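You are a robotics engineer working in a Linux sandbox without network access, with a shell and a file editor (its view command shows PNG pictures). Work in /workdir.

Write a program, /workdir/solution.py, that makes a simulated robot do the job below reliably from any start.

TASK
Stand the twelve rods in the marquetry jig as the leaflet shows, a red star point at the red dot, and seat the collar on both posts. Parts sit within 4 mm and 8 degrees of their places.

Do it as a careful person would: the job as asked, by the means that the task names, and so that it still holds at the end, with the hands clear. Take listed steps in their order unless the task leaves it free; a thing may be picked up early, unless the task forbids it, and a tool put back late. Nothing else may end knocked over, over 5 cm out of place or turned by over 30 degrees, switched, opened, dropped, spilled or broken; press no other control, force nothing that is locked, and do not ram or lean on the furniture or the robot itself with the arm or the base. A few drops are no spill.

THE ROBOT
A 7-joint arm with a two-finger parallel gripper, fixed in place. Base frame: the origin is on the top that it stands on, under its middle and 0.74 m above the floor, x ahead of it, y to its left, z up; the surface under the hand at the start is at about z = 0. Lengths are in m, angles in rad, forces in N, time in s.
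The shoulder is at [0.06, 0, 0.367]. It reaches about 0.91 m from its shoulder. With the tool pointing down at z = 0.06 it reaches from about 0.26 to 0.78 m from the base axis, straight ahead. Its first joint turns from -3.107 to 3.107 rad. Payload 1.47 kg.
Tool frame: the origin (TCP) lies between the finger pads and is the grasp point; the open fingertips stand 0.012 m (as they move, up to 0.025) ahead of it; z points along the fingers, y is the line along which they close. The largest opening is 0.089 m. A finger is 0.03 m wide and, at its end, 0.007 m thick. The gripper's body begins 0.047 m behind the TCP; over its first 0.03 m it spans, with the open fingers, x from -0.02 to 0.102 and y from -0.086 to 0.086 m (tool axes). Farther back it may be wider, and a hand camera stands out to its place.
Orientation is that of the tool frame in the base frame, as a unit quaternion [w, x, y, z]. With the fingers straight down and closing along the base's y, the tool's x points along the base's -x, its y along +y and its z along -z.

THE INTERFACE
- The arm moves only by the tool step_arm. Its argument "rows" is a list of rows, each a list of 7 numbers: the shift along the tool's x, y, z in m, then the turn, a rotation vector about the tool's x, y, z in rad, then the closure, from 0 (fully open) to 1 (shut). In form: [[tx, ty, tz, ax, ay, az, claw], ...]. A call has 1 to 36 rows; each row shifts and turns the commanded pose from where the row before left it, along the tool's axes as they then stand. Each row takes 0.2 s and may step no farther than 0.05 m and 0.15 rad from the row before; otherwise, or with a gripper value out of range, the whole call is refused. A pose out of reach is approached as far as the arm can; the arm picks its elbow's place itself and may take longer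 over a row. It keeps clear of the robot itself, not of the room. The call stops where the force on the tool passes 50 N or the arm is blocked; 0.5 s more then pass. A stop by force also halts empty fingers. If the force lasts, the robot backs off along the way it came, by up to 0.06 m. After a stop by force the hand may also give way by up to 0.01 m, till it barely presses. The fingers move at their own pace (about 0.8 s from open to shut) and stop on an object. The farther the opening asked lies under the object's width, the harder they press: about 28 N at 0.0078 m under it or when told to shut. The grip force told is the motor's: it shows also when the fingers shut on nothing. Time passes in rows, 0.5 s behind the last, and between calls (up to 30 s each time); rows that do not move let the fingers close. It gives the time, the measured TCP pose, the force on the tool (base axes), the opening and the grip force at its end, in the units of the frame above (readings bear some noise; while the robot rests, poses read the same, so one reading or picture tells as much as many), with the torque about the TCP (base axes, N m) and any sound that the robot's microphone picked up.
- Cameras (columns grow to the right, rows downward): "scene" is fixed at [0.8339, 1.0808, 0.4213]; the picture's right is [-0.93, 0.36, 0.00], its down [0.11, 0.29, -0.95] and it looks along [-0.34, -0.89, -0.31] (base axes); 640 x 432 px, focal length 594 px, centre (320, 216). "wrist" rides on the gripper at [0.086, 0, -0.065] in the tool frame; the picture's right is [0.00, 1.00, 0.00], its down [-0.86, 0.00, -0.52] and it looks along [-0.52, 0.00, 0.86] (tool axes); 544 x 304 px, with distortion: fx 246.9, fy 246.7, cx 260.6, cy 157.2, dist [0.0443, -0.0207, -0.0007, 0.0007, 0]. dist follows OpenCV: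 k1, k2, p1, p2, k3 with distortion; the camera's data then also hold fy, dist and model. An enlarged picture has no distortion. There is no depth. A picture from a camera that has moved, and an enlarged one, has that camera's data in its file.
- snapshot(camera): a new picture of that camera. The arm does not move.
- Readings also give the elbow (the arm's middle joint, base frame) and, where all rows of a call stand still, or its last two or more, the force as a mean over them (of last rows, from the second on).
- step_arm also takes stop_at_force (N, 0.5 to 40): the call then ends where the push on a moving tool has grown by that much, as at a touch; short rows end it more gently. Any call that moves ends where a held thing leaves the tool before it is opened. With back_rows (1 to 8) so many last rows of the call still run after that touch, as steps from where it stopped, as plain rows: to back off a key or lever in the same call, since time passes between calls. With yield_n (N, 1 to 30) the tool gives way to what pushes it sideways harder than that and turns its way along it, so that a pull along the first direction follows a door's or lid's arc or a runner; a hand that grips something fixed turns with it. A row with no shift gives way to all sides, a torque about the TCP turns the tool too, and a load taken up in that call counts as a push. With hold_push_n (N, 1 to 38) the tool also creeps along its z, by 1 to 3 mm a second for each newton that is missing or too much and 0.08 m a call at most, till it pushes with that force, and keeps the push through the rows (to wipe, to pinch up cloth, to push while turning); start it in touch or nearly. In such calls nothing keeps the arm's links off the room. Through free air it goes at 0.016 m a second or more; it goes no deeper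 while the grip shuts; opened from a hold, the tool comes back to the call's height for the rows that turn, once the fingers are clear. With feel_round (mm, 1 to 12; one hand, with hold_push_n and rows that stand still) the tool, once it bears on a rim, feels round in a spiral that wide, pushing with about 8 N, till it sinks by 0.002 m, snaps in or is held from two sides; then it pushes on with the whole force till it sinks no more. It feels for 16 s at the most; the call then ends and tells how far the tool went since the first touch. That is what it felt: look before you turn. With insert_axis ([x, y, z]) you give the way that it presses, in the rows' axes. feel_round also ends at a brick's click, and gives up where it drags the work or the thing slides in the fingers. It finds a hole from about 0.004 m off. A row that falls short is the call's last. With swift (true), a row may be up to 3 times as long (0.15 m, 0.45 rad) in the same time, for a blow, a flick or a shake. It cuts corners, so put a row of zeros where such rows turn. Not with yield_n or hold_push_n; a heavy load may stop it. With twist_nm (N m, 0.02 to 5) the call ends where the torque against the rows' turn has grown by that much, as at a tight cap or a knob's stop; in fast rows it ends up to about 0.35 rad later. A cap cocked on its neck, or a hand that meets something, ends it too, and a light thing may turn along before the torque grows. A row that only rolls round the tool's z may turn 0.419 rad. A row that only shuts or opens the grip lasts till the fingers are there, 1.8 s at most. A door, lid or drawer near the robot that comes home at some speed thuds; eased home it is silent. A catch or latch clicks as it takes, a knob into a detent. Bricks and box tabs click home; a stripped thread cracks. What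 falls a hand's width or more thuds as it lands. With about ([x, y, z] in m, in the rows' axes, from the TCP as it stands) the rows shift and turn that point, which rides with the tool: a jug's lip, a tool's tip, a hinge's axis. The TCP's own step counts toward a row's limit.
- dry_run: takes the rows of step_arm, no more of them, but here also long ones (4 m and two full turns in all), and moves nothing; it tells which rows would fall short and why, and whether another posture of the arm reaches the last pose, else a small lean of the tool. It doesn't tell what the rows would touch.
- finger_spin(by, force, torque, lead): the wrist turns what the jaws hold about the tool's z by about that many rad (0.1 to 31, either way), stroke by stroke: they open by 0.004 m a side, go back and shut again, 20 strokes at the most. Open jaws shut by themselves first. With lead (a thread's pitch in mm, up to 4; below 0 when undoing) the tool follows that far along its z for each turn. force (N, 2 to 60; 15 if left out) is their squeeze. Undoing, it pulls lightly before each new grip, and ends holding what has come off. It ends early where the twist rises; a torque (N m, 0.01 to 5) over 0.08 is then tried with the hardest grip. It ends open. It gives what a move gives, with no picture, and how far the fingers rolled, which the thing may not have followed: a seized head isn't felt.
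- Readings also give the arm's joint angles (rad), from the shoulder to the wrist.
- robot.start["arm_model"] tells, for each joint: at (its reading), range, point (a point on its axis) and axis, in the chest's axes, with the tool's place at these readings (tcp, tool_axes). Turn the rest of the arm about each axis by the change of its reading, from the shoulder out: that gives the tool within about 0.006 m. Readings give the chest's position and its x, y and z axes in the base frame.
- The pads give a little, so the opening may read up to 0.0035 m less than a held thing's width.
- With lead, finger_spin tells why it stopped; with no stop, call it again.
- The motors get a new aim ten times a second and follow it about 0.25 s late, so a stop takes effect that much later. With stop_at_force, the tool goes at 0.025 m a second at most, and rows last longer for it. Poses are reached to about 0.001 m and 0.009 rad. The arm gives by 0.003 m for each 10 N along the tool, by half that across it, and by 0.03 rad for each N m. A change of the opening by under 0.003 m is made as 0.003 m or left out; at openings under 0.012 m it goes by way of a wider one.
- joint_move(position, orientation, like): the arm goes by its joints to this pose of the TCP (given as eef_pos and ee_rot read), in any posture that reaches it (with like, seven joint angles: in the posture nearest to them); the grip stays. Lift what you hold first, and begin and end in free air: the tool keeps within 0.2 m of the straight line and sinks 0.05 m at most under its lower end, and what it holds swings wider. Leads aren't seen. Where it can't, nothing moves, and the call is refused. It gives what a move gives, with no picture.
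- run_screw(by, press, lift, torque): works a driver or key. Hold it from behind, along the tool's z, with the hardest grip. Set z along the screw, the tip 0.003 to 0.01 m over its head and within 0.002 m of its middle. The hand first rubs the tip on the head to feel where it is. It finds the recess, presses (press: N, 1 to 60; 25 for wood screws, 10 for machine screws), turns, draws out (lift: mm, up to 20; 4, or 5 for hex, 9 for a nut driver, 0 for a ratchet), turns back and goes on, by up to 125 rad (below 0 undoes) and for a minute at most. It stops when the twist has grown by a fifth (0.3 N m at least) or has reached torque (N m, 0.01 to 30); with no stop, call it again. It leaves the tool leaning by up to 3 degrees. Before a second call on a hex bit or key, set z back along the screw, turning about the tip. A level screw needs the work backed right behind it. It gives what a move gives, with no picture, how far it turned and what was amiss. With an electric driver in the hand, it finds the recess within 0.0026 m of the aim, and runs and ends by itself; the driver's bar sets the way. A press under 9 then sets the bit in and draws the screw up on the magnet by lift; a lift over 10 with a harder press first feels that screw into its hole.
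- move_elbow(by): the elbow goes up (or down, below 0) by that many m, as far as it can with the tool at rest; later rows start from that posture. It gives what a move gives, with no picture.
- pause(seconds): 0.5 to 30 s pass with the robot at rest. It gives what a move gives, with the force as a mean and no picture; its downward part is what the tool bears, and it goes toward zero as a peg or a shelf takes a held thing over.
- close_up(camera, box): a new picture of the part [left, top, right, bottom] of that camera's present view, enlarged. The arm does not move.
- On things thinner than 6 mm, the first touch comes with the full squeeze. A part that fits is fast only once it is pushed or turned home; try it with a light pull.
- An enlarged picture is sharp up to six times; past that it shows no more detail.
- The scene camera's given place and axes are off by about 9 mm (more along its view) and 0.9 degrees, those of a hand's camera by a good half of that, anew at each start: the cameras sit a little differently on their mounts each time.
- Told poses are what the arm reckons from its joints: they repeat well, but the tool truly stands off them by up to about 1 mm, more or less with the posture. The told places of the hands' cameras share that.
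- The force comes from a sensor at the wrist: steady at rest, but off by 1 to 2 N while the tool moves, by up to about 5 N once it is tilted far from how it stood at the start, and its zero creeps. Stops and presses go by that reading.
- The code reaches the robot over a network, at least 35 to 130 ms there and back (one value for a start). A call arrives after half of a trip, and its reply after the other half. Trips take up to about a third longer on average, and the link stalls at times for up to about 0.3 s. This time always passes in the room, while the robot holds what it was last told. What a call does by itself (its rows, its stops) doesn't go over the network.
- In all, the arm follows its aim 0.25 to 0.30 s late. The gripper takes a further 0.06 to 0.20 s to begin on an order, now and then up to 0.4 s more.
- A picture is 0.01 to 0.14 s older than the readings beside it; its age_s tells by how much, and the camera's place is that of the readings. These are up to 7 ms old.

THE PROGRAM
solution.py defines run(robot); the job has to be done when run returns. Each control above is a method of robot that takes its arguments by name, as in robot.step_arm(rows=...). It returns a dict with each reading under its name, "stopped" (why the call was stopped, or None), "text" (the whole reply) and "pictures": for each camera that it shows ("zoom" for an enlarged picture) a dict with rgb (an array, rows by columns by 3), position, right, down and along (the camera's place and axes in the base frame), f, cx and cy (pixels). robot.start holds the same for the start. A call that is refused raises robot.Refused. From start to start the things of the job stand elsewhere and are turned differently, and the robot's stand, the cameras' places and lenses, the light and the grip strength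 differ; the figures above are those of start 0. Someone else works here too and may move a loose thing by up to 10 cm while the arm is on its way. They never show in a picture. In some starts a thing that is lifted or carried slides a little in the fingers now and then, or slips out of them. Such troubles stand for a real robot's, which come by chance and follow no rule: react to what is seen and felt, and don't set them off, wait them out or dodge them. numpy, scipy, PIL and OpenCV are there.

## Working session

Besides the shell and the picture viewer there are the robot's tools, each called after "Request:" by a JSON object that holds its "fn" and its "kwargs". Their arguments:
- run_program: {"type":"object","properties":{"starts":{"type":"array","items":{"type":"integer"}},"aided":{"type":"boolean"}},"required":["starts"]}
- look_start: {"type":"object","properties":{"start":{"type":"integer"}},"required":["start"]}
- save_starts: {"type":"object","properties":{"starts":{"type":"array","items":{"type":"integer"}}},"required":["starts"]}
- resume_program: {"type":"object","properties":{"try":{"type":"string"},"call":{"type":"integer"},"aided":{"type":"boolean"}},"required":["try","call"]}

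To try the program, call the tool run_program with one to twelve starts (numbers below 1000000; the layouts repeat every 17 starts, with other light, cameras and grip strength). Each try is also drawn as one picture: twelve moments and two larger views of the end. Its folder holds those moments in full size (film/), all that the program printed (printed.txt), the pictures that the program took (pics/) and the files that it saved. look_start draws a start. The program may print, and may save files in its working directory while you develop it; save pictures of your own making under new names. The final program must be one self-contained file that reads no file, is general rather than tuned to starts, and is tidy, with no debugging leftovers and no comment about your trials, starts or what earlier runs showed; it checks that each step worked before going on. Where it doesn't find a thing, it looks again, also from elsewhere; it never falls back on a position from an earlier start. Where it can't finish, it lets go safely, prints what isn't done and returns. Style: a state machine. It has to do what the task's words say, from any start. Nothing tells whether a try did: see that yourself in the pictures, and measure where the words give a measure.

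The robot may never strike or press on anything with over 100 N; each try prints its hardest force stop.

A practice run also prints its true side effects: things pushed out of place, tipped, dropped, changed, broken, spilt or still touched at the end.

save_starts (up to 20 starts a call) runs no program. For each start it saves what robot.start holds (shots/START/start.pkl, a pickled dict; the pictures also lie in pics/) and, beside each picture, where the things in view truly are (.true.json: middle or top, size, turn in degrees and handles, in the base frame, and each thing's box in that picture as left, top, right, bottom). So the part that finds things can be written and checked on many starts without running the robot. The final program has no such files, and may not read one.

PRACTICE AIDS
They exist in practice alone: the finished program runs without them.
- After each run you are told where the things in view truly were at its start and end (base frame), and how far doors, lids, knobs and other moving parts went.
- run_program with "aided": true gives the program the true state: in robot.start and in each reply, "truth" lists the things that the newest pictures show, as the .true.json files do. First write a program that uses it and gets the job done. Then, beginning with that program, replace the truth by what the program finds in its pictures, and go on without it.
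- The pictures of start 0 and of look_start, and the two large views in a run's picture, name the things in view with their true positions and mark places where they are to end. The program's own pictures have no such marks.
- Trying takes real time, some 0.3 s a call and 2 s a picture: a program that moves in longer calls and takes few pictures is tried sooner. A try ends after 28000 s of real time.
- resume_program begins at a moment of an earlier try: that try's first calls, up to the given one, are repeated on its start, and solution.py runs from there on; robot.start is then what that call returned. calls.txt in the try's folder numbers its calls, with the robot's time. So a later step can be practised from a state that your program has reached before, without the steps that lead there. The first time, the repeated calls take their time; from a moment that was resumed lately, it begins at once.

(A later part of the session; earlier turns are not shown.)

```bash
cd /workdir && cat src/50_finders.py src/55_rods.py
```

```text
# ---------------------------------------------------------------- finding things

def table_grid(middle, reach, cell, z=0.0):
    steps = np.arange(-round(reach / cell), round(reach / cell) + 1) * cell
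    x, y = np.meshgrid(middle[0] + steps, middle[1] + steps)
    return np.dstack([x, y, np.full(x.shape, z)])


def disc(radius):
    return cv2.getStructuringElement(cv2.MORPH_ELLIPSE, (2 * int(radius) + 1,) * 2)


def evidence(views, images, points):
    """The mean of what the pictures hold at the points; 0 where none of them sees a point."""
    values = np.array([view.sample(image, points, np.nan) for view, image in zip(views, images)])
    return (np.nansum(values, 0) / np.maximum(np.isfinite(values).sum(0), 1)).astype(np.float32)


def patch(outline, z, hole=None):
    """Points that fill a convex outline, less a hole in it (all given in mm)."""
    spots = table_grid((0, 0), np.abs(outline).max(), 2.0)[..., :2].reshape(-1, 2)

    def within(polygon):
        sides = ConvexHull(polygon).equations
        return np.all(spots @ sides[:, :2].T + sides[:, 2] <= 0, axis=1)

    return level(spots[within(outline) & (True if hole is None else ~within(hole))], z)


def search_table(views, marks, middle, reach, cell, yaws):
    """The level pose at which the marks (points, cue, weight) best meet the pictures, and its score."""
    half = int(max(np.linalg.norm(points[:, :2], axis=1).max() for points, _, _ in marks) / cell) + 2
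    grid = table_grid(middle, reach + half * cell, cell)
    plans = [evidence(views, [cue(view) for view in views], grid + (0, 0, points[0, 2])) for points, cue, _ in marks]
    best_pose, best_score = None, -np.inf
    for yaw in yaws:
        score = 0
        for plan, (points, _, weight) in zip(plans, marks):
            kernel = np.zeros((2 * half + 1, 2 * half + 1), np.float32)
            columns, rows = (carry(flat(0, 0, yaw), points)[:, :2] / cell).round().astype(int).T + half
            np.add.at(kernel, (rows, columns), weight / len(points))
            score = score + cv2.matchTemplate(plan, kernel, cv2.TM_CCORR)
        row, column = np.unravel_index(score.argmax(), score.shape)
        if score[row, column] > best_score:
            best_pose, best_score = flat(*grid[row + half, column + half, :2], yaw), score[row, column]
    return best_pose, best_score


def is_mat(view):
    return view.rate({GREEN: 1}, rest=-1)


def is_grey(view):
    return view.rate({GREY: 1, GREEN: -1})


def is_dark(view):
    """How far each pixel is darker than what lies around it."""
    light = view.tints[..., 2] / BRIGHTNESS_WEIGHT
    width = 2 * int(0.02 * view.focal / view.pose[2, 3]) + 1
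    around = cv2.morphologyEx(light, cv2.MORPH_CLOSE, np.ones((width, width), np.uint8))
    return np.minimum((around - light) / 0.7, 1) * view.rate({GREEN: 1, BLACK: 1, GREY: 1})


def leaflet_marks():
    marks = [(patch(oblong(-210, 210, -136, -99), 0), is_mat, 0.25)]
    for z in (15, 55, 95):
        y = -96 + z * 148 / 265
        marks.append((patch(oblong(-210, 210, y - 6, y + 6), z), is_grey, 0.2))
    beside = [patch(oblong(x, x + 50, -94, -62), 30) for x in (-262, 212)]
    return marks + [(np.vstack(beside), is_mat, 0.15)]


JIG_MARKS = [(patch(PLATE, 12), is_grey, 0.5), (patch(PLATE + 20 * np.sign(PLATE), 8, PLATE), is_mat, 0.5)]
COLLAR_MARKS = [
    (np.vstack([patch(hexagon(57.9), 8, hexagon(49))] + [patch(tab, 8) for tab in TABS]), is_dark, 0.8),
    (patch(hexagon(75), 8, hexagon(65)), is_dark, -0.4),
    (patch(hexagon(42), 0), is_mat, 0.2)]
LEAFLET_MARKS = leaflet_marks()


def find_mat(views, jig):
    """The four sides of the mat, which lies square to the jig: each an outward normal and an offset."""
    grid = table_grid(jig[:2, 3], 0.9, 0.01)
    green = np.uint8(evidence(views, [is_mat(view) for view in views], grid) > 0)
    _, regions, sizes, _ = cv2.connectedComponentsWithStats(cv2.morphologyEx(green, cv2.MORPH_OPEN, np.ones((5, 5))))
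    points = grid[regions == 1 + sizes[1:, cv2.CC_STAT_AREA].argmax()][:, :2]
    normals = np.array([heading(yaw_of(jig) + quarter * np.pi / 2)[:2] for quarter in range(4)])
    return np.c_[normals, -np.percentile(points @ normals.T, 99.7, axis=0)]


def inside(sides, points):
    """How far the points lie inside a convex outline."""
    return -np.max(points[..., :2] @ sides[:, :2].T + sides[:, 2], axis=-1)


# ---------------------------------------------------------------- measuring by edges

EDGE_CONTRAST = 0.12


def visible_edges(view, shape, pose, screens):
    """Which of the shape's edge points the picture shows."""
    points = shape.edges[0]
    visible = view.holds(view.project(carry(pose, points)), 4)
    for screen, place, margin in ([(shape, pose, -0.3 * MM), (view.fingers, view.tool, 1.5 * MM)]
                                  + [(part.shape, part.pose, 0) for part in screens]):
        local = inverse(place)
        visible &= ~screen.hides(carry(local @ pose, points), (local @ view.pose)[:3, 3], margin)
    return np.flatnonzero(visible)


def edge_pixels(view, shape, pose, chosen):
    """Where the chosen edge points lie in the picture, and the directions of the edges there."""
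    pixels, ahead = (view.project(carry(pose, points[chosen])) for points in shape.edges)
    return pixels, (ahead - pixels) / (np.linalg.norm(ahead - pixels, axis=-1, keepdims=True) + 1e-12)


def edge_scores(views, shape, poses, screens=()):
    """How sharp the pictures are, from 0 to 1, across the shape's edges at each of some poses that are much alike."""
    middle, total, count = poses[len(poses) // 2], np.zeros(len(poses)), 0
    for view in views:
        chosen = visible_edges(view, shape, middle, screens)
        if len(chosen):
            pixels, along = edge_pixels(view, shape, poses, chosen)
            step = max(0.4 * MM * view.focal / np.linalg.norm(middle[:3, 3] - view.pose[:3, 3]), 1.0)
            image = cv2.GaussianBlur(view.smooth, (0, 0), 0.6 * step)
            left, right = (cv2.remap(image, np.float32(pixels + side * step * along[..., ::-1] * (1, -1)), None,
                                     cv2.INTER_LINEAR, borderMode=cv2.BORDER_REPLICATE) for side in (-1, 1))
            contrast = np.linalg.norm(left - right, axis=-1)
            total, count = total + np.sum(contrast / (contrast + 1), axis=1), count + len(chosen)
    return total / max(count, 20)


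def match_edges(view, image, shape, seen_as, reach, screens):
    """For the shape's visible edge points: which they are, the nearest edges in the image, and their normals."""
    chosen = visible_edges(view, shape, view.pose @ seen_as, screens)
    pixels, along = edge_pixels(view, shape, view.pose @ seen_as, chosen)
    across = along[:, ::-1] * (1, -1)
    reach = max(reach * view.focal / seen_as[2, 3], 1.5)
    steps = np.arange(-np.ceil(reach) - 1, np.ceil(reach) + 1.1, 0.5)
    spots = (pixels[:, None, None] + steps[:, None, None] * across[:, None, None]
             + np.arange(-2, 3)[:, None] * along[:, None, None])
    profile = np.stack([map_coordinates(layer, [spots[..., 1], spots[..., 0]], order=1, mode="nearest").mean(2)
                        for layer in np.atleast_3d(image).transpose(2, 0, 1)], -1)
    slope = np.linalg.norm(profile[:, 2:] - profile[:, :-2], axis=2)
    before, here, after, steps = slope[:, :-2], slope[:, 1:-1], slope[:, 2:], steps[2:-2]
    peaks = here * (here >= before) * (here >= after) * (here > EDGE_CONTRAST)
    best = np.arange(len(chosen)), np.argmax(np.sqrt(peaks) * np.exp(-0.5 * (steps / reach) ** 2), axis=1)
    offset = steps[best[1]] + 0.25 * (before - after)[best] / np.minimum((before - 2 * here + after)[best], -1e-6)
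    return chosen, pixels + np.where(peaks[best] > 0, offset, np.nan)[:, None] * across, across


def fit_edges(views, images, shape, place, numbers, reaches, screens=()):
    """Fit numbers, each about normally distributed, so that the shape's edges meet those in the images.

    place(numbers) gives the shape's pose in each camera's frame. Returns the numbers and the
    share of the visible edge points that an edge in the image bears out.
    """
    def misses(values):
        parts = []
        for view, seen_as, (chosen, found, across) in zip(views, place(values), matches):
            local = carry(seen_as, shape.edges[0][chosen])
            pixels = view.focal * local[:, :2] / local[:, 2:] + view.centre
            parts.append(((pixels - found) * across).sum(1) * seen_as[2, 3] / view.focal)
        return np.concatenate(parts)

    units = np.eye(len(numbers))
    for reach in np.array(reaches) * MM:
        matches = [match_edges(view, image, shape, seen_as, reach, screens)
                   for view, image, seen_as in zip(views, images, place(numbers))]
        for _ in range(5):
            miss = misses(numbers)
            found = np.isfinite(miss)
            slope = np.array([misses(numbers + 1e-3 * unit) - miss for unit in units]).T[found] / 1e-3
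            weighted = slope.T * 0.25 / (max(reach / 4, 0.2 * MM) ** 2 + miss[found] ** 2)
            numbers = numbers - np.linalg.solve(weighted @ slope + units, weighted @ miss[found] + numbers)
    miss = np.nan_to_num(misses(numbers), nan=1)
    return numbers, np.sum(np.abs(miss) < 0.5 * MM) / max(len(miss), 20)


def measure(views, shape, pose, spread, reaches, screens=(), axes=np.eye(4)):
    """Refine a pose by its edges; spread tells how far it may shift and turn along the given axes."""
    def moved(numbers):
        return axes @ nudged(inverse(axes) @ pose, numbers * spread)

    cameras = inverse(np.array([view.pose for view in views]))
    numbers, support = fit_edges(views, [view.smooth for view in views], shape,
                                 lambda values: cameras @ moved(values), np.zeros(6), reaches, screens)
    return moved(numbers), support


def calibrate(views, jig):
    """Find the jig's pose and the camera's mount from pictures taken all round; tell the support too."""
    def unpack(numbers):
        wobble = numbers[9:].reshape(-1, 6) * np.repeat([0.3 * MM, 0.7e-3], 3)
        return (jig @ flat(*numbers[:3] * (0.02, 0.02, 0.1)), frame(0.01 * numbers[3:6], 0.015 * numbers[6:9]),
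                frame(wobble[:, :3], wobble[:, 3:]))

    def place(numbers):
        pose, mount, wobble = unpack(numbers)
        return inverse(cameras @ mount @ wobble) @ pose

    def plate(view):
        grey = cv2.morphologyEx(np.float32(view.labels == GREY), cv2.MORPH_CLOSE, disc(15))
        return cv2.GaussianBlur(grey, (0, 0), 1.0)

    cameras = np.array([view.told for view in views])
    numbers, _ = fit_edges(views, [plate(view) for view in views], Shape(JIG.blocks, loop(PLATE, 11)), place,
                           np.zeros(9 + 6 * len(views)), (35, 20, 10, 5))
    numbers, support = fit_edges(views, [view.smooth for view in views], JIG, place, numbers, (3, 2, 1.2, 0.8))
    return *unpack(numbers)[:2], support


def face_the_dot(views, jig):
    """The jig's pose, turned so that its y axis points at the red dots."""
    poses = jig @ COLLAR_TURNS
    redness = [evidence(views, [view.tints[..., 0] for view in views], carry(pose, DOTS * MM)).mean() for pose in poses]
    if np.ptp(redness) < 0.2:
        raise Trouble("the red dot is not to be seen")
    return poses[np.argmax(redness)]


# ---------------------------------------------------------------- finding the parts

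@dataclass(eq=False)
class Part:
    shape: Shape
    colour: int
    pose: np.ndarray


ROD_CORNERS = prism(np.array([[23.3, 0], [0, 13.6], [-23.3, 0], [0, -13.6]]), -24.4, 24.4)
ROD_RIBS = np.array([(a, b) for k in range(4) for a, b in ((k, (k + 1) % 4), (4 + k, 4 + (k + 1) % 4), (k, 4 + k))])
UPRIGHT = frame((0, 0, ROD_LENGTH / 2))
LYING = frame((0, 0, ROD_WIDTH / 2), (0, np.pi / 2, 0)) @ flat(0, 0, 120 * DEG)
STANDING, RECLINING = UPRIGHT @ ROD_TURNS[::2], LYING @ ROD_TURNS
LEVEL = np.array([1, 1, 0, 0, 0, 1])
FAIR_MERIT = 0.35


def upright(part):
    return tilt_of(part.pose) < 5 * DEG


def on_mat(part):
    """Whether a part stands or lies flat on the mat."""
    return np.sort(carry(part.pose, part.shape.corners)[:, 2])[3] < 2 * MM


class Outline:
    """Sums of a picture's values over a rod's outline, as areas at the rod's distance."""

    def __init__(self, view, values):
        self.view = view
        self.running = np.pad(np.cumsum(np.nan_to_num(values), axis=1), ((0, 0), (1, 0)))

    def sums(self, poses, size=1.0, bands=14):
        pixels = self.view.project(carry(poses, ROD_CORNERS * size))
        start, end = pixels[:, None, ROD_RIBS[:, 0]], pixels[:, None, ROD_RIBS[:, 1]]
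        top, height = pixels[..., 1].min(1), np.ptp(pixels[..., 1], axis=1)
        rows = top[:, None] + height[:, None] * (np.arange(bands) + 0.5) / bands
        share = (rows[..., None] - start[..., 1]) / (end[..., 1] - start[..., 1] + 1e-9)
        columns, crossed = start[..., 0] + share * (end[..., 0] - start[..., 0]), np.abs(share - 0.5) <= 0.5
        ends = [np.where(crossed, columns, 1e6).min(2), np.where(crossed, columns, -1e6).max(2)]
        left, right = (map_coordinates(self.running, [rows, np.clip(edge + 0.5, 0, self.view.size[0])], order=1)
                       for edge in ends)
        depth = carry(inverse(self.view.pose), poses[:, :3, 3])[:, 2]
        return (right - left).mean(1) * height * (depth / self.view.focal) ** 2


def climb(score, poses, spread, rounds=14):
    """Improve each of the poses by random steps that get ever smaller; give the best one and its score."""
    random = np.random.default_rng(0)
    for done in np.linspace(0, 1, rounds):
        steps = random.standard_normal((len(poses), max(20, 120 // len(poses)), 6)) * spread * 0.04 ** done
        steps[:, 0] = 0
        trials = nudged(poses[:, None], steps)
        scores = score(trials.reshape(-1, 4, 4)).reshape(len(poses), -1)
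        order = np.argsort(-scores.max(1))[:len(poses) if done < 0.25 else max(1, int(0.75 * len(poses)))]
        poses = trials[order, scores.argmax(1)[order]]
    return poses[0], scores.max()


def rod_values(view, colour, others):
    """What each pixel says for a rod of that colour being there, the other things being accounted for."""
    values = view.rate({colour: 1, GREEN: -1}, rest=-0.25)
    for part in others:
        values[view.cover(part.shape, part.pose, 1 * MM + part.shape.margin / 2) & (view.labels != GREEN)] = np.nan
    return values


def outline_score(views, values):
    outlines = [Outline(view, image) for view, image in zip(views, values)]
    return lambda poses: sum(outline.sums(poses) for outline in outlines)


def rod_merit(views, values, pose):
    """About 1 where a rod stands out in the pictures at that pose, and 0 or less where it does not."""
    merits, green, area = [], 0, 1e-9
    for view, image in zip(views, values):
        own, whole = Outline(view, image > 0), Outline(view, np.isfinite(image))
        (filled,), (seen,) = own.sums(pose[None]), whole.sums(pose[None])
        around = (own.sums(pose[None], 1.5)[0] - filled) / max(whole.sums(pose[None], 1.5)[0] - seen, 1e-9)
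        merits.append(filled / max(seen, 8e-4) - around)
        green, area = green + Outline(view, image == -1).sums(pose[None])[0], area + seen
    return max(merits) - 2 * green / area


def share_seen(views, values, pose):
    """The largest share of a rod's outline that any of the pictures shows."""
    shares = [0]
    for view, image in zip(views, values):
        if view.holds(view.project(carry(pose, ROD_CORNERS))).all():
            seen, whole = (Outline(view, mask).sums(pose[None])[0] for mask in (np.isfinite(image), np.ones_like(image)))
            shares.append(seen / whole)
    return max(shares)


def find_rods(views, colour, spots, others):
    """The rods of one colour that stand or lie at the spots (a grid, NaN where ruled out), the best seen first."""
    found, open_spots = [], np.isfinite(spots[..., 2])
    spots = np.nan_to_num(spots)
    values = [rod_values(view, colour, others) for view in views]
    for _ in range(24):
        plan = sum(evidence(views, values, spots + (0, 0, z)) for z in (6 * MM, 18 * MM)) / 2
        plan = cv2.blur(plan, (3, 3)) * open_spots
        if plan.max() < 0.35:
            break
        seed = spots.reshape(-1, 3)[plan.argmax()]
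        open_spots = open_spots & (np.linalg.norm(spots - seed, axis=-1) > 15 * MM)
        near = [k for k, view in enumerate(views) if view.holds(view.project(seed[None]), -40)[0]] or [0]
        near_views, near_values = [views[k] for k in near], [values[k] for k in near]
        score = outline_score(near_views, near_values)
        fits = [climb(score, np.array([flat(*seed[:2], yaw * DEG) @ stance for yaw in range(0, turn, 30)]),
                      LEVEL * (12 * MM, 12 * MM, 0, 0, 0, 20 * DEG)) for stance, turn in ((UPRIGHT, 180), (LYING, 360))]
        pose = fits[int(fits[1][1] > 1.04 * fits[0][1])][0]
        merit = rod_merit(near_views, near_values, pose)
        if merit > FAIR_MERIT and share_seen(near_views, near_values, pose) > 0.6:
            found.append((merit, Part(ROD, colour, pose)))
            values = [rod_values(view, colour, others + [rod for _, rod in found]) for view in views]
    return [rod for _, rod in sorted(found, key=lambda entry: -entry[0])]


def find_collar(views, middle):
    """The collar in a list, if it lies on the mat in view."""
    pose, score = search_table(views, COLLAR_MARKS, middle, 0.65, 4 * MM, np.arange(0, 180, 5) * DEG)
    if score < 0.5:
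        return []
    pose, _ = search_table(views, COLLAR_MARKS, pose[:2, 3], 0.008, 1 * MM, yaw_of(pose) + np.arange(-5, 6) * DEG)
    return [Part(COLLAR, BLACK, pose)]
```

```bash
cd /workdir && cat src/60_planner.py src/65_grips.py src/70_bench.py
```

```text
# ---------------------------------------------------------------- planning

ENTRY = 0.10
CARRY = 0.085
OVERHANG = 0.26
SWEEP = np.array([0.7, 0.7, 0.5, 0.5, 0.3, 0.3, 0.12])


def pad_axes(pose):
    """Axes at the tool: y along its closing line and z as steeply up as the plane of the pads allows."""
    across = pose[..., :3, 1]
    up = UP - across * across[..., 2:]
    up /= np.linalg.norm(up, axis=-1, keepdims=True) + 1e-9
    axes = pose.copy()
    axes[..., :3, :3] = np.stack([np.cross(across, up), across, up], axis=-1)
    return axes


def way_out(pose, height):
    """The pose drawn up by a height in the plane of the pads, and also backward where the stand overhangs."""
    overhung = np.linalg.norm(pose[..., :2, 3], axis=-1, keepdims=True) < OVERHANG
    way = pad_axes(pose)[..., :3, 2] - 3 * overhung * pose[..., :3, 2]
    return frame(way / np.maximum(way[..., 2:], 0.5) * height) @ pose


def box_distance(points, box):
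    return np.sqrt(sum(np.maximum(np.maximum(box[2 * k] - points[..., k], points[..., k] - box[2 * k + 1]), 0) ** 2
                       for k in range(3)))


class Surroundings:
    """What the hand and the arm have to keep clear of: points, each with a margin, and walls round the mat.

    Tool poses at which something went wrong are shunned.
    """

    def __init__(self, kinematics, parts, sides=(), shunned=()):
        self.kinematics, self.sides, self.shunned = kinematics, sides, shunned
        self.points = np.vstack([carry(part.pose, part.shape.skin) for part in parts])
        self.margins = np.concatenate([np.full(len(part.shape.skin), part.shape.margin) for part in parts])
        self.tall = self.points[:, 2] > 0.09

    @cached_property
    def tree(self):
        return cKDTree(self.points)

    def hand_room(self, pose, boxes):
        """The hand's least distance from any thing, up to 5 cm."""
        local = (self.points - pose[:3, 3]) @ pose[:3, :3]
        local[:, 1] = np.abs(local[:, 1])
        near = np.all((local > boxes[:, 0::2].min(0) - 0.06) & (local < boxes[:, 1::2].max(0) + 0.06), axis=1)
        local, margins = local[near], self.margins[near]
        return min([np.min(box_distance(local, box) - margins, initial=0.05) for box in boxes]
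                   + [lowest(pose, boxes, np.array([-x, -y, 0])) - offset for x, y, offset in self.sides])

    def arm_room(self, posture):
        """The least distance of the forearm and the wrist from any thing."""
        tool, joints, _ = self.kinematics.forward(posture)
        elbow, wrist, flange = joints[0, 3], joints[0, 5], carry(tool[0], np.array([[0, 0, -0.16]]))[0]
        middles = np.vstack([np.linspace(elbow, wrist, 6), np.linspace(wrist, joints[0, 6], 3),
                             np.linspace(joints[0, 6], flange, 3)])
        radii = np.r_[np.linspace(0.09, 0.065, 6), [0.06] * 3, [0.05] * 3]
        rooms = [cdist(middles, self.points[self.tall]) - radii[:, None] - self.margins[self.tall], middles[:, 2] - radii]
        if len(self.sides):
            rooms.append(inside(self.sides, middles[3:]) - radii[3:])
        return min(room.min() for room in rooms)

    def load_room(self, points):
        distances, nearest = self.tree.query(points)
        return np.min(distances - self.margins[nearest])

    def room(self, posture, boxes):
        pose = self.kinematics.forward(posture)[0][0]
        return min(self.hand_room(pose, boxes), lowest(pose, boxes), self.arm_room(posture))

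    def efforts(self, poses, gap, least, load=None):
        """How awkward it is to work at each tool pose: infinite where the hand cannot get in with that least room.

        The points of a load have to come free on the way out.
        """
        boxes, efforts = boxes_of(gap), np.full(len(poses), np.inf)
        postures, workable = self.kinematics.solve(poses)
        entries, enterable = self.kinematics.solve(way_out(poses, ENTRY), postures)
        for k in np.flatnonzero(workable & enterable & (lowest(poses, boxes) > 1 * MM)):
            room = min(self.hand_room(poses[k], boxes), lowest(poses[k], boxes[2:]))
            if room <= least or min(self.arm_room(postures[k]), self.arm_room(entries[k])) < 5 * MM:
                continue
            way = [way_out(poses[k], height) for height in (0.012, 0.025, 0.04, 0.065, ENTRY)]
            room = min(room, *(self.hand_room(pose, boxes) for pose in way))
            if room > least and (load is None or all(
                    self.load_room(load + (pose - poses[k])[:3, 3]) > -0.5 * MM for pose in way)):
                efforts[k] = lean_effort(poses[k]) + 2 * max(0, 1 - (room - least) / 0.012) ** 2
        return efforts + self.dread(poses)

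    def dread(self, poses):
        """An added effort for each shunned pose that a tool pose is much like."""
        return sum(2.0 * (np.linalg.norm(poses[:, :3, 3] - pose[:3, 3], axis=1) < 15 * MM)
                   * (np.linalg.norm(turn_of(inverse(pose) @ poses), axis=1) < 20 * DEG) for pose in self.shunned)


def lean_effort(poses):
    return np.where(poses[..., 2, 2] < -0.2, 2 * (1 + poses[..., 2, 2]), np.inf)


def lowest(poses, boxes, up=UP):
    """The height of the hand's lowest corner."""
    local = (up @ poses[..., :3, :3])[..., None, :]
    heights = (np.minimum(local[..., 0] * boxes[:, 0], local[..., 0] * boxes[:, 1]) - np.abs(local[..., 1]) * boxes[:, 3]
               + np.minimum(local[..., 2] * boxes[:, 4], local[..., 2] * boxes[:, 5]))
    return poses[..., :3, 3] @ up + heights.min(-1)


def boxes_of(gap, load=None):
    """The hand's boxes in m, with one more around the points of a load."""
    boxes = hand_boxes(gap) * MM
    if load is None:
        return boxes
    low, high = load.min(0), load.max(0)
    return np.vstack([boxes, [low[0], high[0], 0, max(high[1], -low[1]), low[2], high[2]]])


class Pilot:
    """Takes the hand from place to place on checked ways."""

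    def __init__(self, arm):
        self.arm, self.kinematics = arm, arm.kinematics

    def has_room(self, pose, surroundings):
        (posture,), (reachable,) = self.kinematics.solve(pose)
        return reachable and surroundings.room(posture, boxes_of(self.arm.gap)) > 0.03

    def high_posture(self, azimuth, roll, height):
        spot = self.kinematics.shoulder * (1, 1, 0) + 0.42 * heading(azimuth) + (0, 0, height)
        posture = self.kinematics.solve(hand_down(spot, azimuth))[0][0]
        return np.r_[posture[:6], roll]

    def hops(self, start, goal, longest):
        """Postures from start to goal, so spaced that the tool goes no farther than that between two of them."""
        places = self.kinematics.forward(np.linspace(start, goal, 20))[0][:, :3, 3]
        return np.linspace(start, goal, 2 + int(np.linalg.norm(np.diff(places, axis=0), axis=1).sum() / longest))

    def routes(self, start, goal, longest):
        """Ways as lists of postures: the low ones first."""
        line = self.hops(start, goal, longest)
        poses = self.kinematics.forward(line)[0]
        poses[:, 2, 3] = np.linspace(poses[0, 2, 3], poses[-1, 2, 3], len(line))
        for rise in (0, 0.04, 0.1):
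            postures, reached = self.kinematics.solve(raised(poses, rise), line)
            if reached[1:-1].all():
                yield [start, *postures[1:-1], goal] if rise == 0 else [start, *postures[reached], goal]
        for height in (0.22, 0.30, 0.42):
            first, middle, last = (self.high_posture(q[0], q[6], height) for q in (start, (start + goal) / 2, goal))
            for turns in ([middle], [first], [last], [first, last]):
                yield [start] + [q for a, b in zip([start] + turns, turns + [goal]) for q in self.hops(a, b, longest)[1:]]

    def free_routes(self, goal, surroundings, load):
        boxes, start = boxes_of(self.arm.gap, load), self.arm.posture
        least = min(0.02, surroundings.room(start, boxes), surroundings.room(goal, boxes))
        wanted = min(0.7 * least, least - 2 * MM)
        for route in self.routes(start, goal, 0.3 if load is None else 0.16):
            way = np.vstack([np.linspace(a, b, 2 + int(np.max(np.abs(b - a) * SWEEP) / 0.02))[1:]
                             for a, b in zip(route, route[1:])])
            if all(surroundings.room(posture, boxes) >= wanted for posture in way[:-1]):
                yield route[1:]

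    def travel(self, pose, surroundings, load=None):
        (goal,), (reachable,) = self.kinematics.solve(pose)
        if not reachable:
            raise Trouble("a pose is out of reach")
        for refusals in range(5):
            route = next(islice(self.free_routes(goal, surroundings, load), refusals, None), None)
            if route is None:
                break
            if all(map(self.arm.swing, [*self.kinematics.forward(np.array(route))[0][:-1], pose], route)):
                return
        raise Trouble("there is no free way for the arm")


# ---------------------------------------------------------------- grips

GRIP_DEPTH = 12 * MM
RELEASE_PLAY = 5 * MM


@dataclass
class Grip:
    """Ways to hold a part across one width: tool poses in the part's frame, each with a cost."""
    width: float
    opening: float
    grasps: np.ndarray
    costs: np.ndarray


def grasp(across, along, tip, width):
    """The tool pose that closes along `across` and points along `along`, its fingertips at `tip`."""
    pose = frame(tip - tip_ahead(width) * along)
    pose[:3, :3] = np.column_stack([np.cross(across, along), across, along])
    return pose


def make_grip(width, play, rated_grasps):
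    grasps, costs = zip(*rated_grasps)
    return Grip(width, width + play, np.array(grasps), np.array(costs))


def top_grip(play):
    """Two faces near either end of a rod, the fingers along it."""
    return make_grip(ROD_WIDTH, play, [
        (turn @ grasp(across, -UP, (ROD_LENGTH / 2 - GRIP_DEPTH) * UP + shift * np.cross(across, UP), ROD_WIDTH),
         abs(shift) * 30) for turn in ROD_TURNS for across in (heading(60 * DEG), heading(120 * DEG))
        for shift in (-3 * MM, 0, 3 * MM)])


def side_grip(width, play, angles, cost):
    """Two opposite faces or edges of a rod, the fingers at any slant to it."""
    rated = []
    core = np.mgrid[-6:6:7j, -24:24:25j].reshape(2, -1).T * MM
    for angle, slant, height, bite in product(angles, range(0, 360, 15), (-12, 0, 12), (-13, -9, -5, 0, 8)):
        across = heading(angle * DEG)
        sideways = np.cross(across, UP)
        along = np.sin(slant * DEG) * sideways - np.cos(slant * DEG) * UP
        pose = grasp(across, along, height * MM * UP + bite * MM * along, width)
        x, _, z = carry(inverse(pose), core @ [sideways, UP]).T
        under_pad = np.mean((np.abs(x) < 15 * MM) & (z < tip_ahead(width)) & (z > 0))
        if under_pad > 0.06 and z.min() > -25 * MM:
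            rated.append((pose, cost + max(0, 1 - under_pad / 0.4)))
    return make_grip(width, play, rated)


def lying_grip():
    """The slanted faces of a rod that lies on the mat, the pads going in as deep as the mat lets them."""
    rated = []
    for angle, side, end, slant, height in product((60, 120, 240, 300), (-1, 1), (-1, 1), (20, 30, 40), (-8, 0, 6)):
        across = heading(angle * DEG)
        inward, downward = side * np.cross(across, UP), end * UP
        along = np.cos(slant * DEG) * inward + np.sin(slant * DEG) * downward
        tip = height * MM * downward - (0.5 * MM + 15 * MM * np.sin(slant * DEG)) * inward
        rated.append((grasp(across, along, tip, ROD_WIDTH), slant / 25 - height / 40))
    return make_grip(ROD_WIDTH, 7 * MM, rated)


def end_grip():
    """The two end faces of a rod."""
    return make_grip(ROD_LENGTH, 14 * MM, [
        (grasp(np.array([0, 0, side]), heading(angle * DEG), bite * MM * heading(angle * DEG), ROD_LENGTH), -bite / 30)
        for side, angle, bite in product((-1.0, 1.0), range(0, 360, 15), (-2, 3, 8))])


def tab_grip():
    """The sides of either of the collar's tabs."""
    rated = []
    for turn, side, slant in product(COLLAR_TURNS, (-1.0, 1.0), np.array([-30, -15, 0, 15, 30]) * DEG):
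        along = np.array([np.sin(slant), 0, -np.cos(slant)])
        tip = np.array([TAB_PLACE, 0, 2 * MM + 15 * MM * abs(np.sin(slant))])
        rated.append((turn @ grasp(np.array([0, side, 0]), along, tip, TAB_WIDTH), abs(slant) + 0.3 * (side < 0)))
    return make_grip(TAB_WIDTH, 14 * MM, rated)


def ring_grip():
    """The inside and the outside of one of the collar's six sides."""
    rated = []
    for angle, side, slant in product(range(30, 360, 60), (-1, 1), np.array([-30, -15, 0, 15, 30]) * DEG):
        outward = heading(angle * DEG)
        along = np.sin(slant) * np.cross(outward, UP) - np.cos(slant) * UP
        tip = 53.5 * MM * outward + (2 * MM + 15 * MM * abs(np.sin(slant))) * UP
        rated.append((grasp(side * outward, along, tip, RING_WIDTH), 1 + abs(slant)))
    return make_grip(RING_WIDTH, 14 * MM, rated)


TOP_GRIPS = [top_grip(16 * MM), top_grip(8 * MM)]
SIDE_GRIPS = [side_grip(ROD_WIDTH, 16 * MM, (60, 120, 240, 300), 0), side_grip(45.8 * MM, 16 * MM, (0, 180), 0.7),
              side_grip(27.3 * MM, 14 * MM, (90, 270), 1.2), side_grip(ROD_WIDTH, 7 * MM, (60, 120, 240, 300), 0.8)]
LYING_GRIP, END_GRIP, TAB_GRIP, RING_GRIP = lying_grip(), end_grip(), tab_grip(), ring_grip()


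@dataclass
class Move:
    """A part taken with a grasp and brought to a goal: a slot of the jig, or (no slot) a place on the mat.

    Where the fingers have no room beside the goal, the part is let go `lift` above it.
    """
    part: Part
    grip: Grip
    slot: int
    grasp: np.ndarray
    goal: np.ndarray
    lift: float
    effort: float

    @property
    def pick(self):
        return self.part.pose @ self.grasp

    @property
    def release(self):
        return raised(self.goal @ self.grasp, self.lift)


def best_delivery(surroundings, part, grip, slot, grasps, costs, goals):
    """The least awkward move with any of the grasps to any of the goals, or None."""
    gap, options = grip.width + RELEASE_PLAY, []
    for (chosen, cost), goal in product(zip(grasps, costs), goals):
        if np.isfinite(lean_effort(goal @ chosen)):
            options.append(Move(part, grip, slot, chosen, goal, 0.0, cost))
            lift = ROD_TOPS + 1.5 * MM - lowest(goal @ chosen, boxes_of(gap))
            if slot is not None and part.shape is ROD and 0 < lift < 0.022:
                options.append(Move(part, grip, slot, chosen, goal, lift, cost + 2.5))
    if options:
        efforts = surroundings.efforts(np.array([move.release for move in options]), gap,
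                                       4 * MM if slot is None else 0.7 * MM)
        for move, effort in zip(options, efforts):
            move.effort += effort
    return easiest(options)


def easiest(moves):
    return min((move for move in moves if move and np.isfinite(move.effort)), key=lambda move: move.effort, default=None)


def best_move(surroundings, part, grip, slot, goals):
    """The least awkward way to take a part with that grip and bring it to one of the goals, or None."""
    def guess(poses):
        boxes = boxes_of(grip.opening)
        clear = (lowest(poses, boxes) > 1 * MM) & (lowest(poses, boxes[2:]) > 4 * MM)
        return np.where(clear, lean_effort(poses), np.inf)

    picks, load = part.pose @ grip.grasps, carry(part.pose, part.shape.skin)
    guesses = grip.costs + guess(picks)
    at_goal = np.full(len(picks), np.inf)
    at_goal[np.isfinite(guesses)] = guess(goals[:, None] @ grip.grasps[np.isfinite(guesses)]).min(0)
    order = np.argsort(guesses + at_goal)[:np.isfinite(at_goal).sum()]
    for first in range(0, len(order), 48):
        batch = order[first:first + 48]
        costs = grip.costs[batch] + surroundings.efforts(picks[batch], grip.opening, 2 * MM, load)
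        kept = np.argsort(costs + at_goal[batch])[:min(np.isfinite(costs).sum(), 4 if slot is None else 12)]
        move = best_delivery(surroundings, part, grip, slot, grip.grasps[batch[kept]], costs[kept], goals)
        if move:
            return move
    return None


# ---------------------------------------------------------------- the bench

LATTICE = 28 * MM


def rod_slot(colour, degrees):
    """Brown rods lie across the hexagon's corners; red and yellow ones are the star's points."""
    radius, turn = (1.5 * LATTICE, 90) if colour == BROWN else (LATTICE * np.sqrt(3) / 2, 0)
    return colour, flat(*radius * heading(degrees * DEG)[:2], (degrees + turn) * DEG, JIG_FLOOR + ROD_LENGTH / 2)


# The leaflet's steps in their order. The jig's x runs through the posts and its y toward the red dot.
SLOTS = ([rod_slot(BROWN, degrees) for degrees in (300, 240, 180, 0, 60, 120)]
         + [rod_slot(RED, degrees) for degrees in (90, 210, 330)]
         + [rod_slot(YELLOW, degrees) for degrees in (30, 150, 270)]
         + [(BLACK, frame((0, 0, COLLAR_SEAT)))])
COLLAR_SLOT = len(SLOTS) - 1
ROD_TOP = patch(0.7 * RHOMBUS, 25)
ROD_GIRTH = level(np.vstack([np.linspace(RHOMBUS[k - 1], RHOMBUS[k], 3) for k in (0, 2, 3, 5)]), -15)


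def depth_in(part, points):
    """How deep the points lie in a part; below 0 where they are outside it."""
    local = carry(inverse(part.pose), points)
    return np.max([-np.max(local @ planes[:, :3].T + planes[:, 3], axis=-1) for planes in part.shape.planes], axis=0)


class Bench:
    """What is known of the table and the things on it."""

    def __init__(self, kinematics, mat, jig, leaflet):
        self.kinematics, self.mat = kinematics, mat
        self.jig, self.leaflet = Part(JIG, GREY, jig), Part(LEAFLET, GREY, leaflet)
        self.stand = Part(STAND, BLACK, np.eye(4))
        self.loose, self.seated, self.shunned = [], {}, []
        self.spots = None

    def things(self, without=None):
        parts = [self.jig, self.leaflet, self.stand, *self.loose, *self.seated.values()]
        return [part for part in parts if part is not without]

    def screens(self, without=None):
        return [part for part in self.things(without) if part is not self.jig]

    def surroundings(self, without=None):
        return Surroundings(self.kinematics, self.things(without), self.mat, self.shunned)

    def next_slot(self):
        return next((slot for slot in range(len(SLOTS)) if slot not in self.seated), None)

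    def missing(self, colour):
        known = sum(part.colour == colour for part in [*self.loose, *self.seated.values()])
        return sum(wanted == colour for wanted, _ in SLOTS) - known

    def complete(self):
        return len(self.loose) + len(self.seated) == len(SLOTS)

    def home(self, slot):
        return self.jig.pose @ SLOTS[slot][1]

    def opening(self, slot):
        """The slot's pose, shifted to where the rods that are already in the jig leave the most room."""
        home, shifts = self.home(slot), np.arange(-8, 9) * 0.25 * MM
        if slot == COLLAR_SLOT:
            return home
        poses = variants(home, home, (shifts, shifts, 0, 0, 0, np.arange(-3, 4) * DEG))
        points = carry(poses, ROD_GIRTH)
        costs = 0.1 * np.square(points - carry(home, ROD_GIRTH)).sum((1, 2))
        for part, weight in [(self.jig, 4)] + [(rod, 1) for rod in self.seated.values()]:
            costs += weight * np.square(np.maximum(depth_in(part, points), 0)).sum(1)
        return poses[costs.argmin()]

    def free_places(self, part, count, away_from=None):
        """Roomy, easily reached places on the mat, those near the part first."""
        spots = self.spots[::5, ::5].reshape(-1, 3)
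        spots = spots[inside(self.mat, spots) > 0.14]
        points = self.surroundings(part).points
        room = cKDTree(points[:, :2]).query(spots[:, :2])[0]
        costs = (np.linalg.norm(spots - part.pose[:3, 3], axis=1)
                 + 8 * np.maximum(0, (0.1 if part.shape is ROD else 0.16) - room)
                 + 10 * np.maximum(0, np.abs(self.kinematics.radius(spots) - 0.47) - 0.1))
        if away_from is not None:
            costs += 5 * np.maximum(0, 0.3 - np.linalg.norm(spots - away_from.pose[:3, 3], axis=1))
        places = []
        for spot in spots[np.argsort(costs)]:
            if all(np.linalg.norm(spot - place) > 0.08 for place in places):
                places.append(spot)
            if len(places) == count:
                break
        return places

    # -- keeping up with the pictures

    def map_spots(self, views):
        """Mark where rods may be: on the mat, and away from anything too big to be a rod."""
        cell = 4 * MM
        self.spots = table_grid(self.jig.pose[:2, 3], 0.7, cell)
        wooden = [view.rate({BROWN: 1, RED: 1, YELLOW: 1, GREEN: -1}) for view in views]
        wooden = np.uint8(evidence(views, wooden, self.spots + (0, 0, 0.015)) > 0.3)
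        wooden = cv2.morphologyEx(wooden * (inside(self.mat, self.spots) > 0), cv2.MORPH_OPEN, disc(0.03 / cell))
        self.spots[(cv2.dilate(wooden, disc(0.06 / cell)) > 0) | (inside(self.mat, self.spots) < 0.015)] = np.nan

    def anchor(self, view, held=()):
        """Set a picture's pose right by the jig in it; give the correction that told poses need there."""
        spread = np.array([1.5 * MM, 1.5 * MM, 0.4 * MM, 0.002, 0.002, 0.006])
        seen, support = measure([view], JIG, self.jig.pose, spread, (3, 2, 1, 0.7), [*self.screens(), *held])
        correction = self.jig.pose @ inverse(seen) if support > 0.5 else np.eye(4)
        view.told, view.tool = correction @ view.told, correction @ view.tool
        return correction

    def review(self, views):
        """Bring the loose parts up to date with new pictures."""
        for part in [part for part in self.loose if part.shape is ROD]:
            values = [rod_values(view, part.colour, self.screens(part)) for view in views]
            if on_mat(part) and share_seen(views, values, part.pose) > 0.7:
                guesses = nudged(part.pose, np.outer((0,) if upright(part) else (0, 1), (0, 0, 0, 0, 0, np.pi)))
                part.pose, _ = climb(outline_score(views, values), guesses,
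                                     LEVEL * (3 * MM, 3 * MM, 0, 0, 0, 10 * DEG), rounds=8)
                if rod_merit(views, values, part.pose) < FAIR_MERIT:
                    self.loose.remove(part)
        for colour in (YELLOW, RED, BROWN):
            if self.missing(colour) > 0:
                self.loose += find_rods(views, colour, self.spots, self.screens())[:self.missing(colour)]
        if self.missing(BLACK) > 0:
            self.loose += find_collar(views, self.jig.pose[:2, 3])

    def confirm(self, views, slot, part):
        """Measure a part that ought to be in a slot; tell whether it is there, if perhaps not all the way down."""
        home, screens = self.home(slot), self.things(part)
        guesses = raised(part.pose, np.arange(-2, 21) * MM + home[2, 3] - part.pose[2, 3])
        guess = guesses[edge_scores(views, part.shape, guesses, screens).argmax()] if len(views) > 1 else part.pose
        spread = np.array([1.5 * MM, 1.5 * MM, 0.7 * MM, 0.5 * DEG, 0.5 * DEG, 2.5 * DEG])
        pose, support = measure(views, part.shape, guess, spread, (2.5, 1.5, 1, 0.7), screens)
        share = 1
        if part.shape is ROD:
            labels = [view.sample(view.labels, carry(pose, ROD_TOP), UNSEEN) for view in views]
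            share = min((np.mean(seen[seen != UNSEEN] == part.colour) for seen in labels if np.any(seen != UNSEEN)), default=0)
        self.note("confirm", slot, part, pose, support, share)
        there = (support > 0.4 and share > 0.6 and apart(pose, home) < 4.5 * MM
                 and np.linalg.norm(turn_of(inverse(home) @ pose)) < 10 * DEG)
        if there:
            part.pose = pose
        return there

    def note(self, *things):
        pass

    def proud(self):
        """The slots whose parts have not gone all the way down."""
        return [slot for slot, part in self.seated.items() if part.pose[2, 3] - self.home(slot)[2, 3] > 2.5 * MM]

    def audit(self, views):
        """Bring the jig's contents up to date with pictures from several sides."""
        for slot, part in list(self.seated.items()):
            if not self.confirm(views, slot, part):
                del self.seated[slot]
        self.loose = [part for part in self.loose if on_mat(part)]
        for slot, (colour, _) in enumerate(SLOTS):
            part = Part(COLLAR if colour == BLACK else ROD, colour, self.home(slot))
            if slot not in self.seated and self.missing(colour) > 0 and self.confirm(views, slot, part):
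                self.seated[slot] = part
        self.review(views)
```

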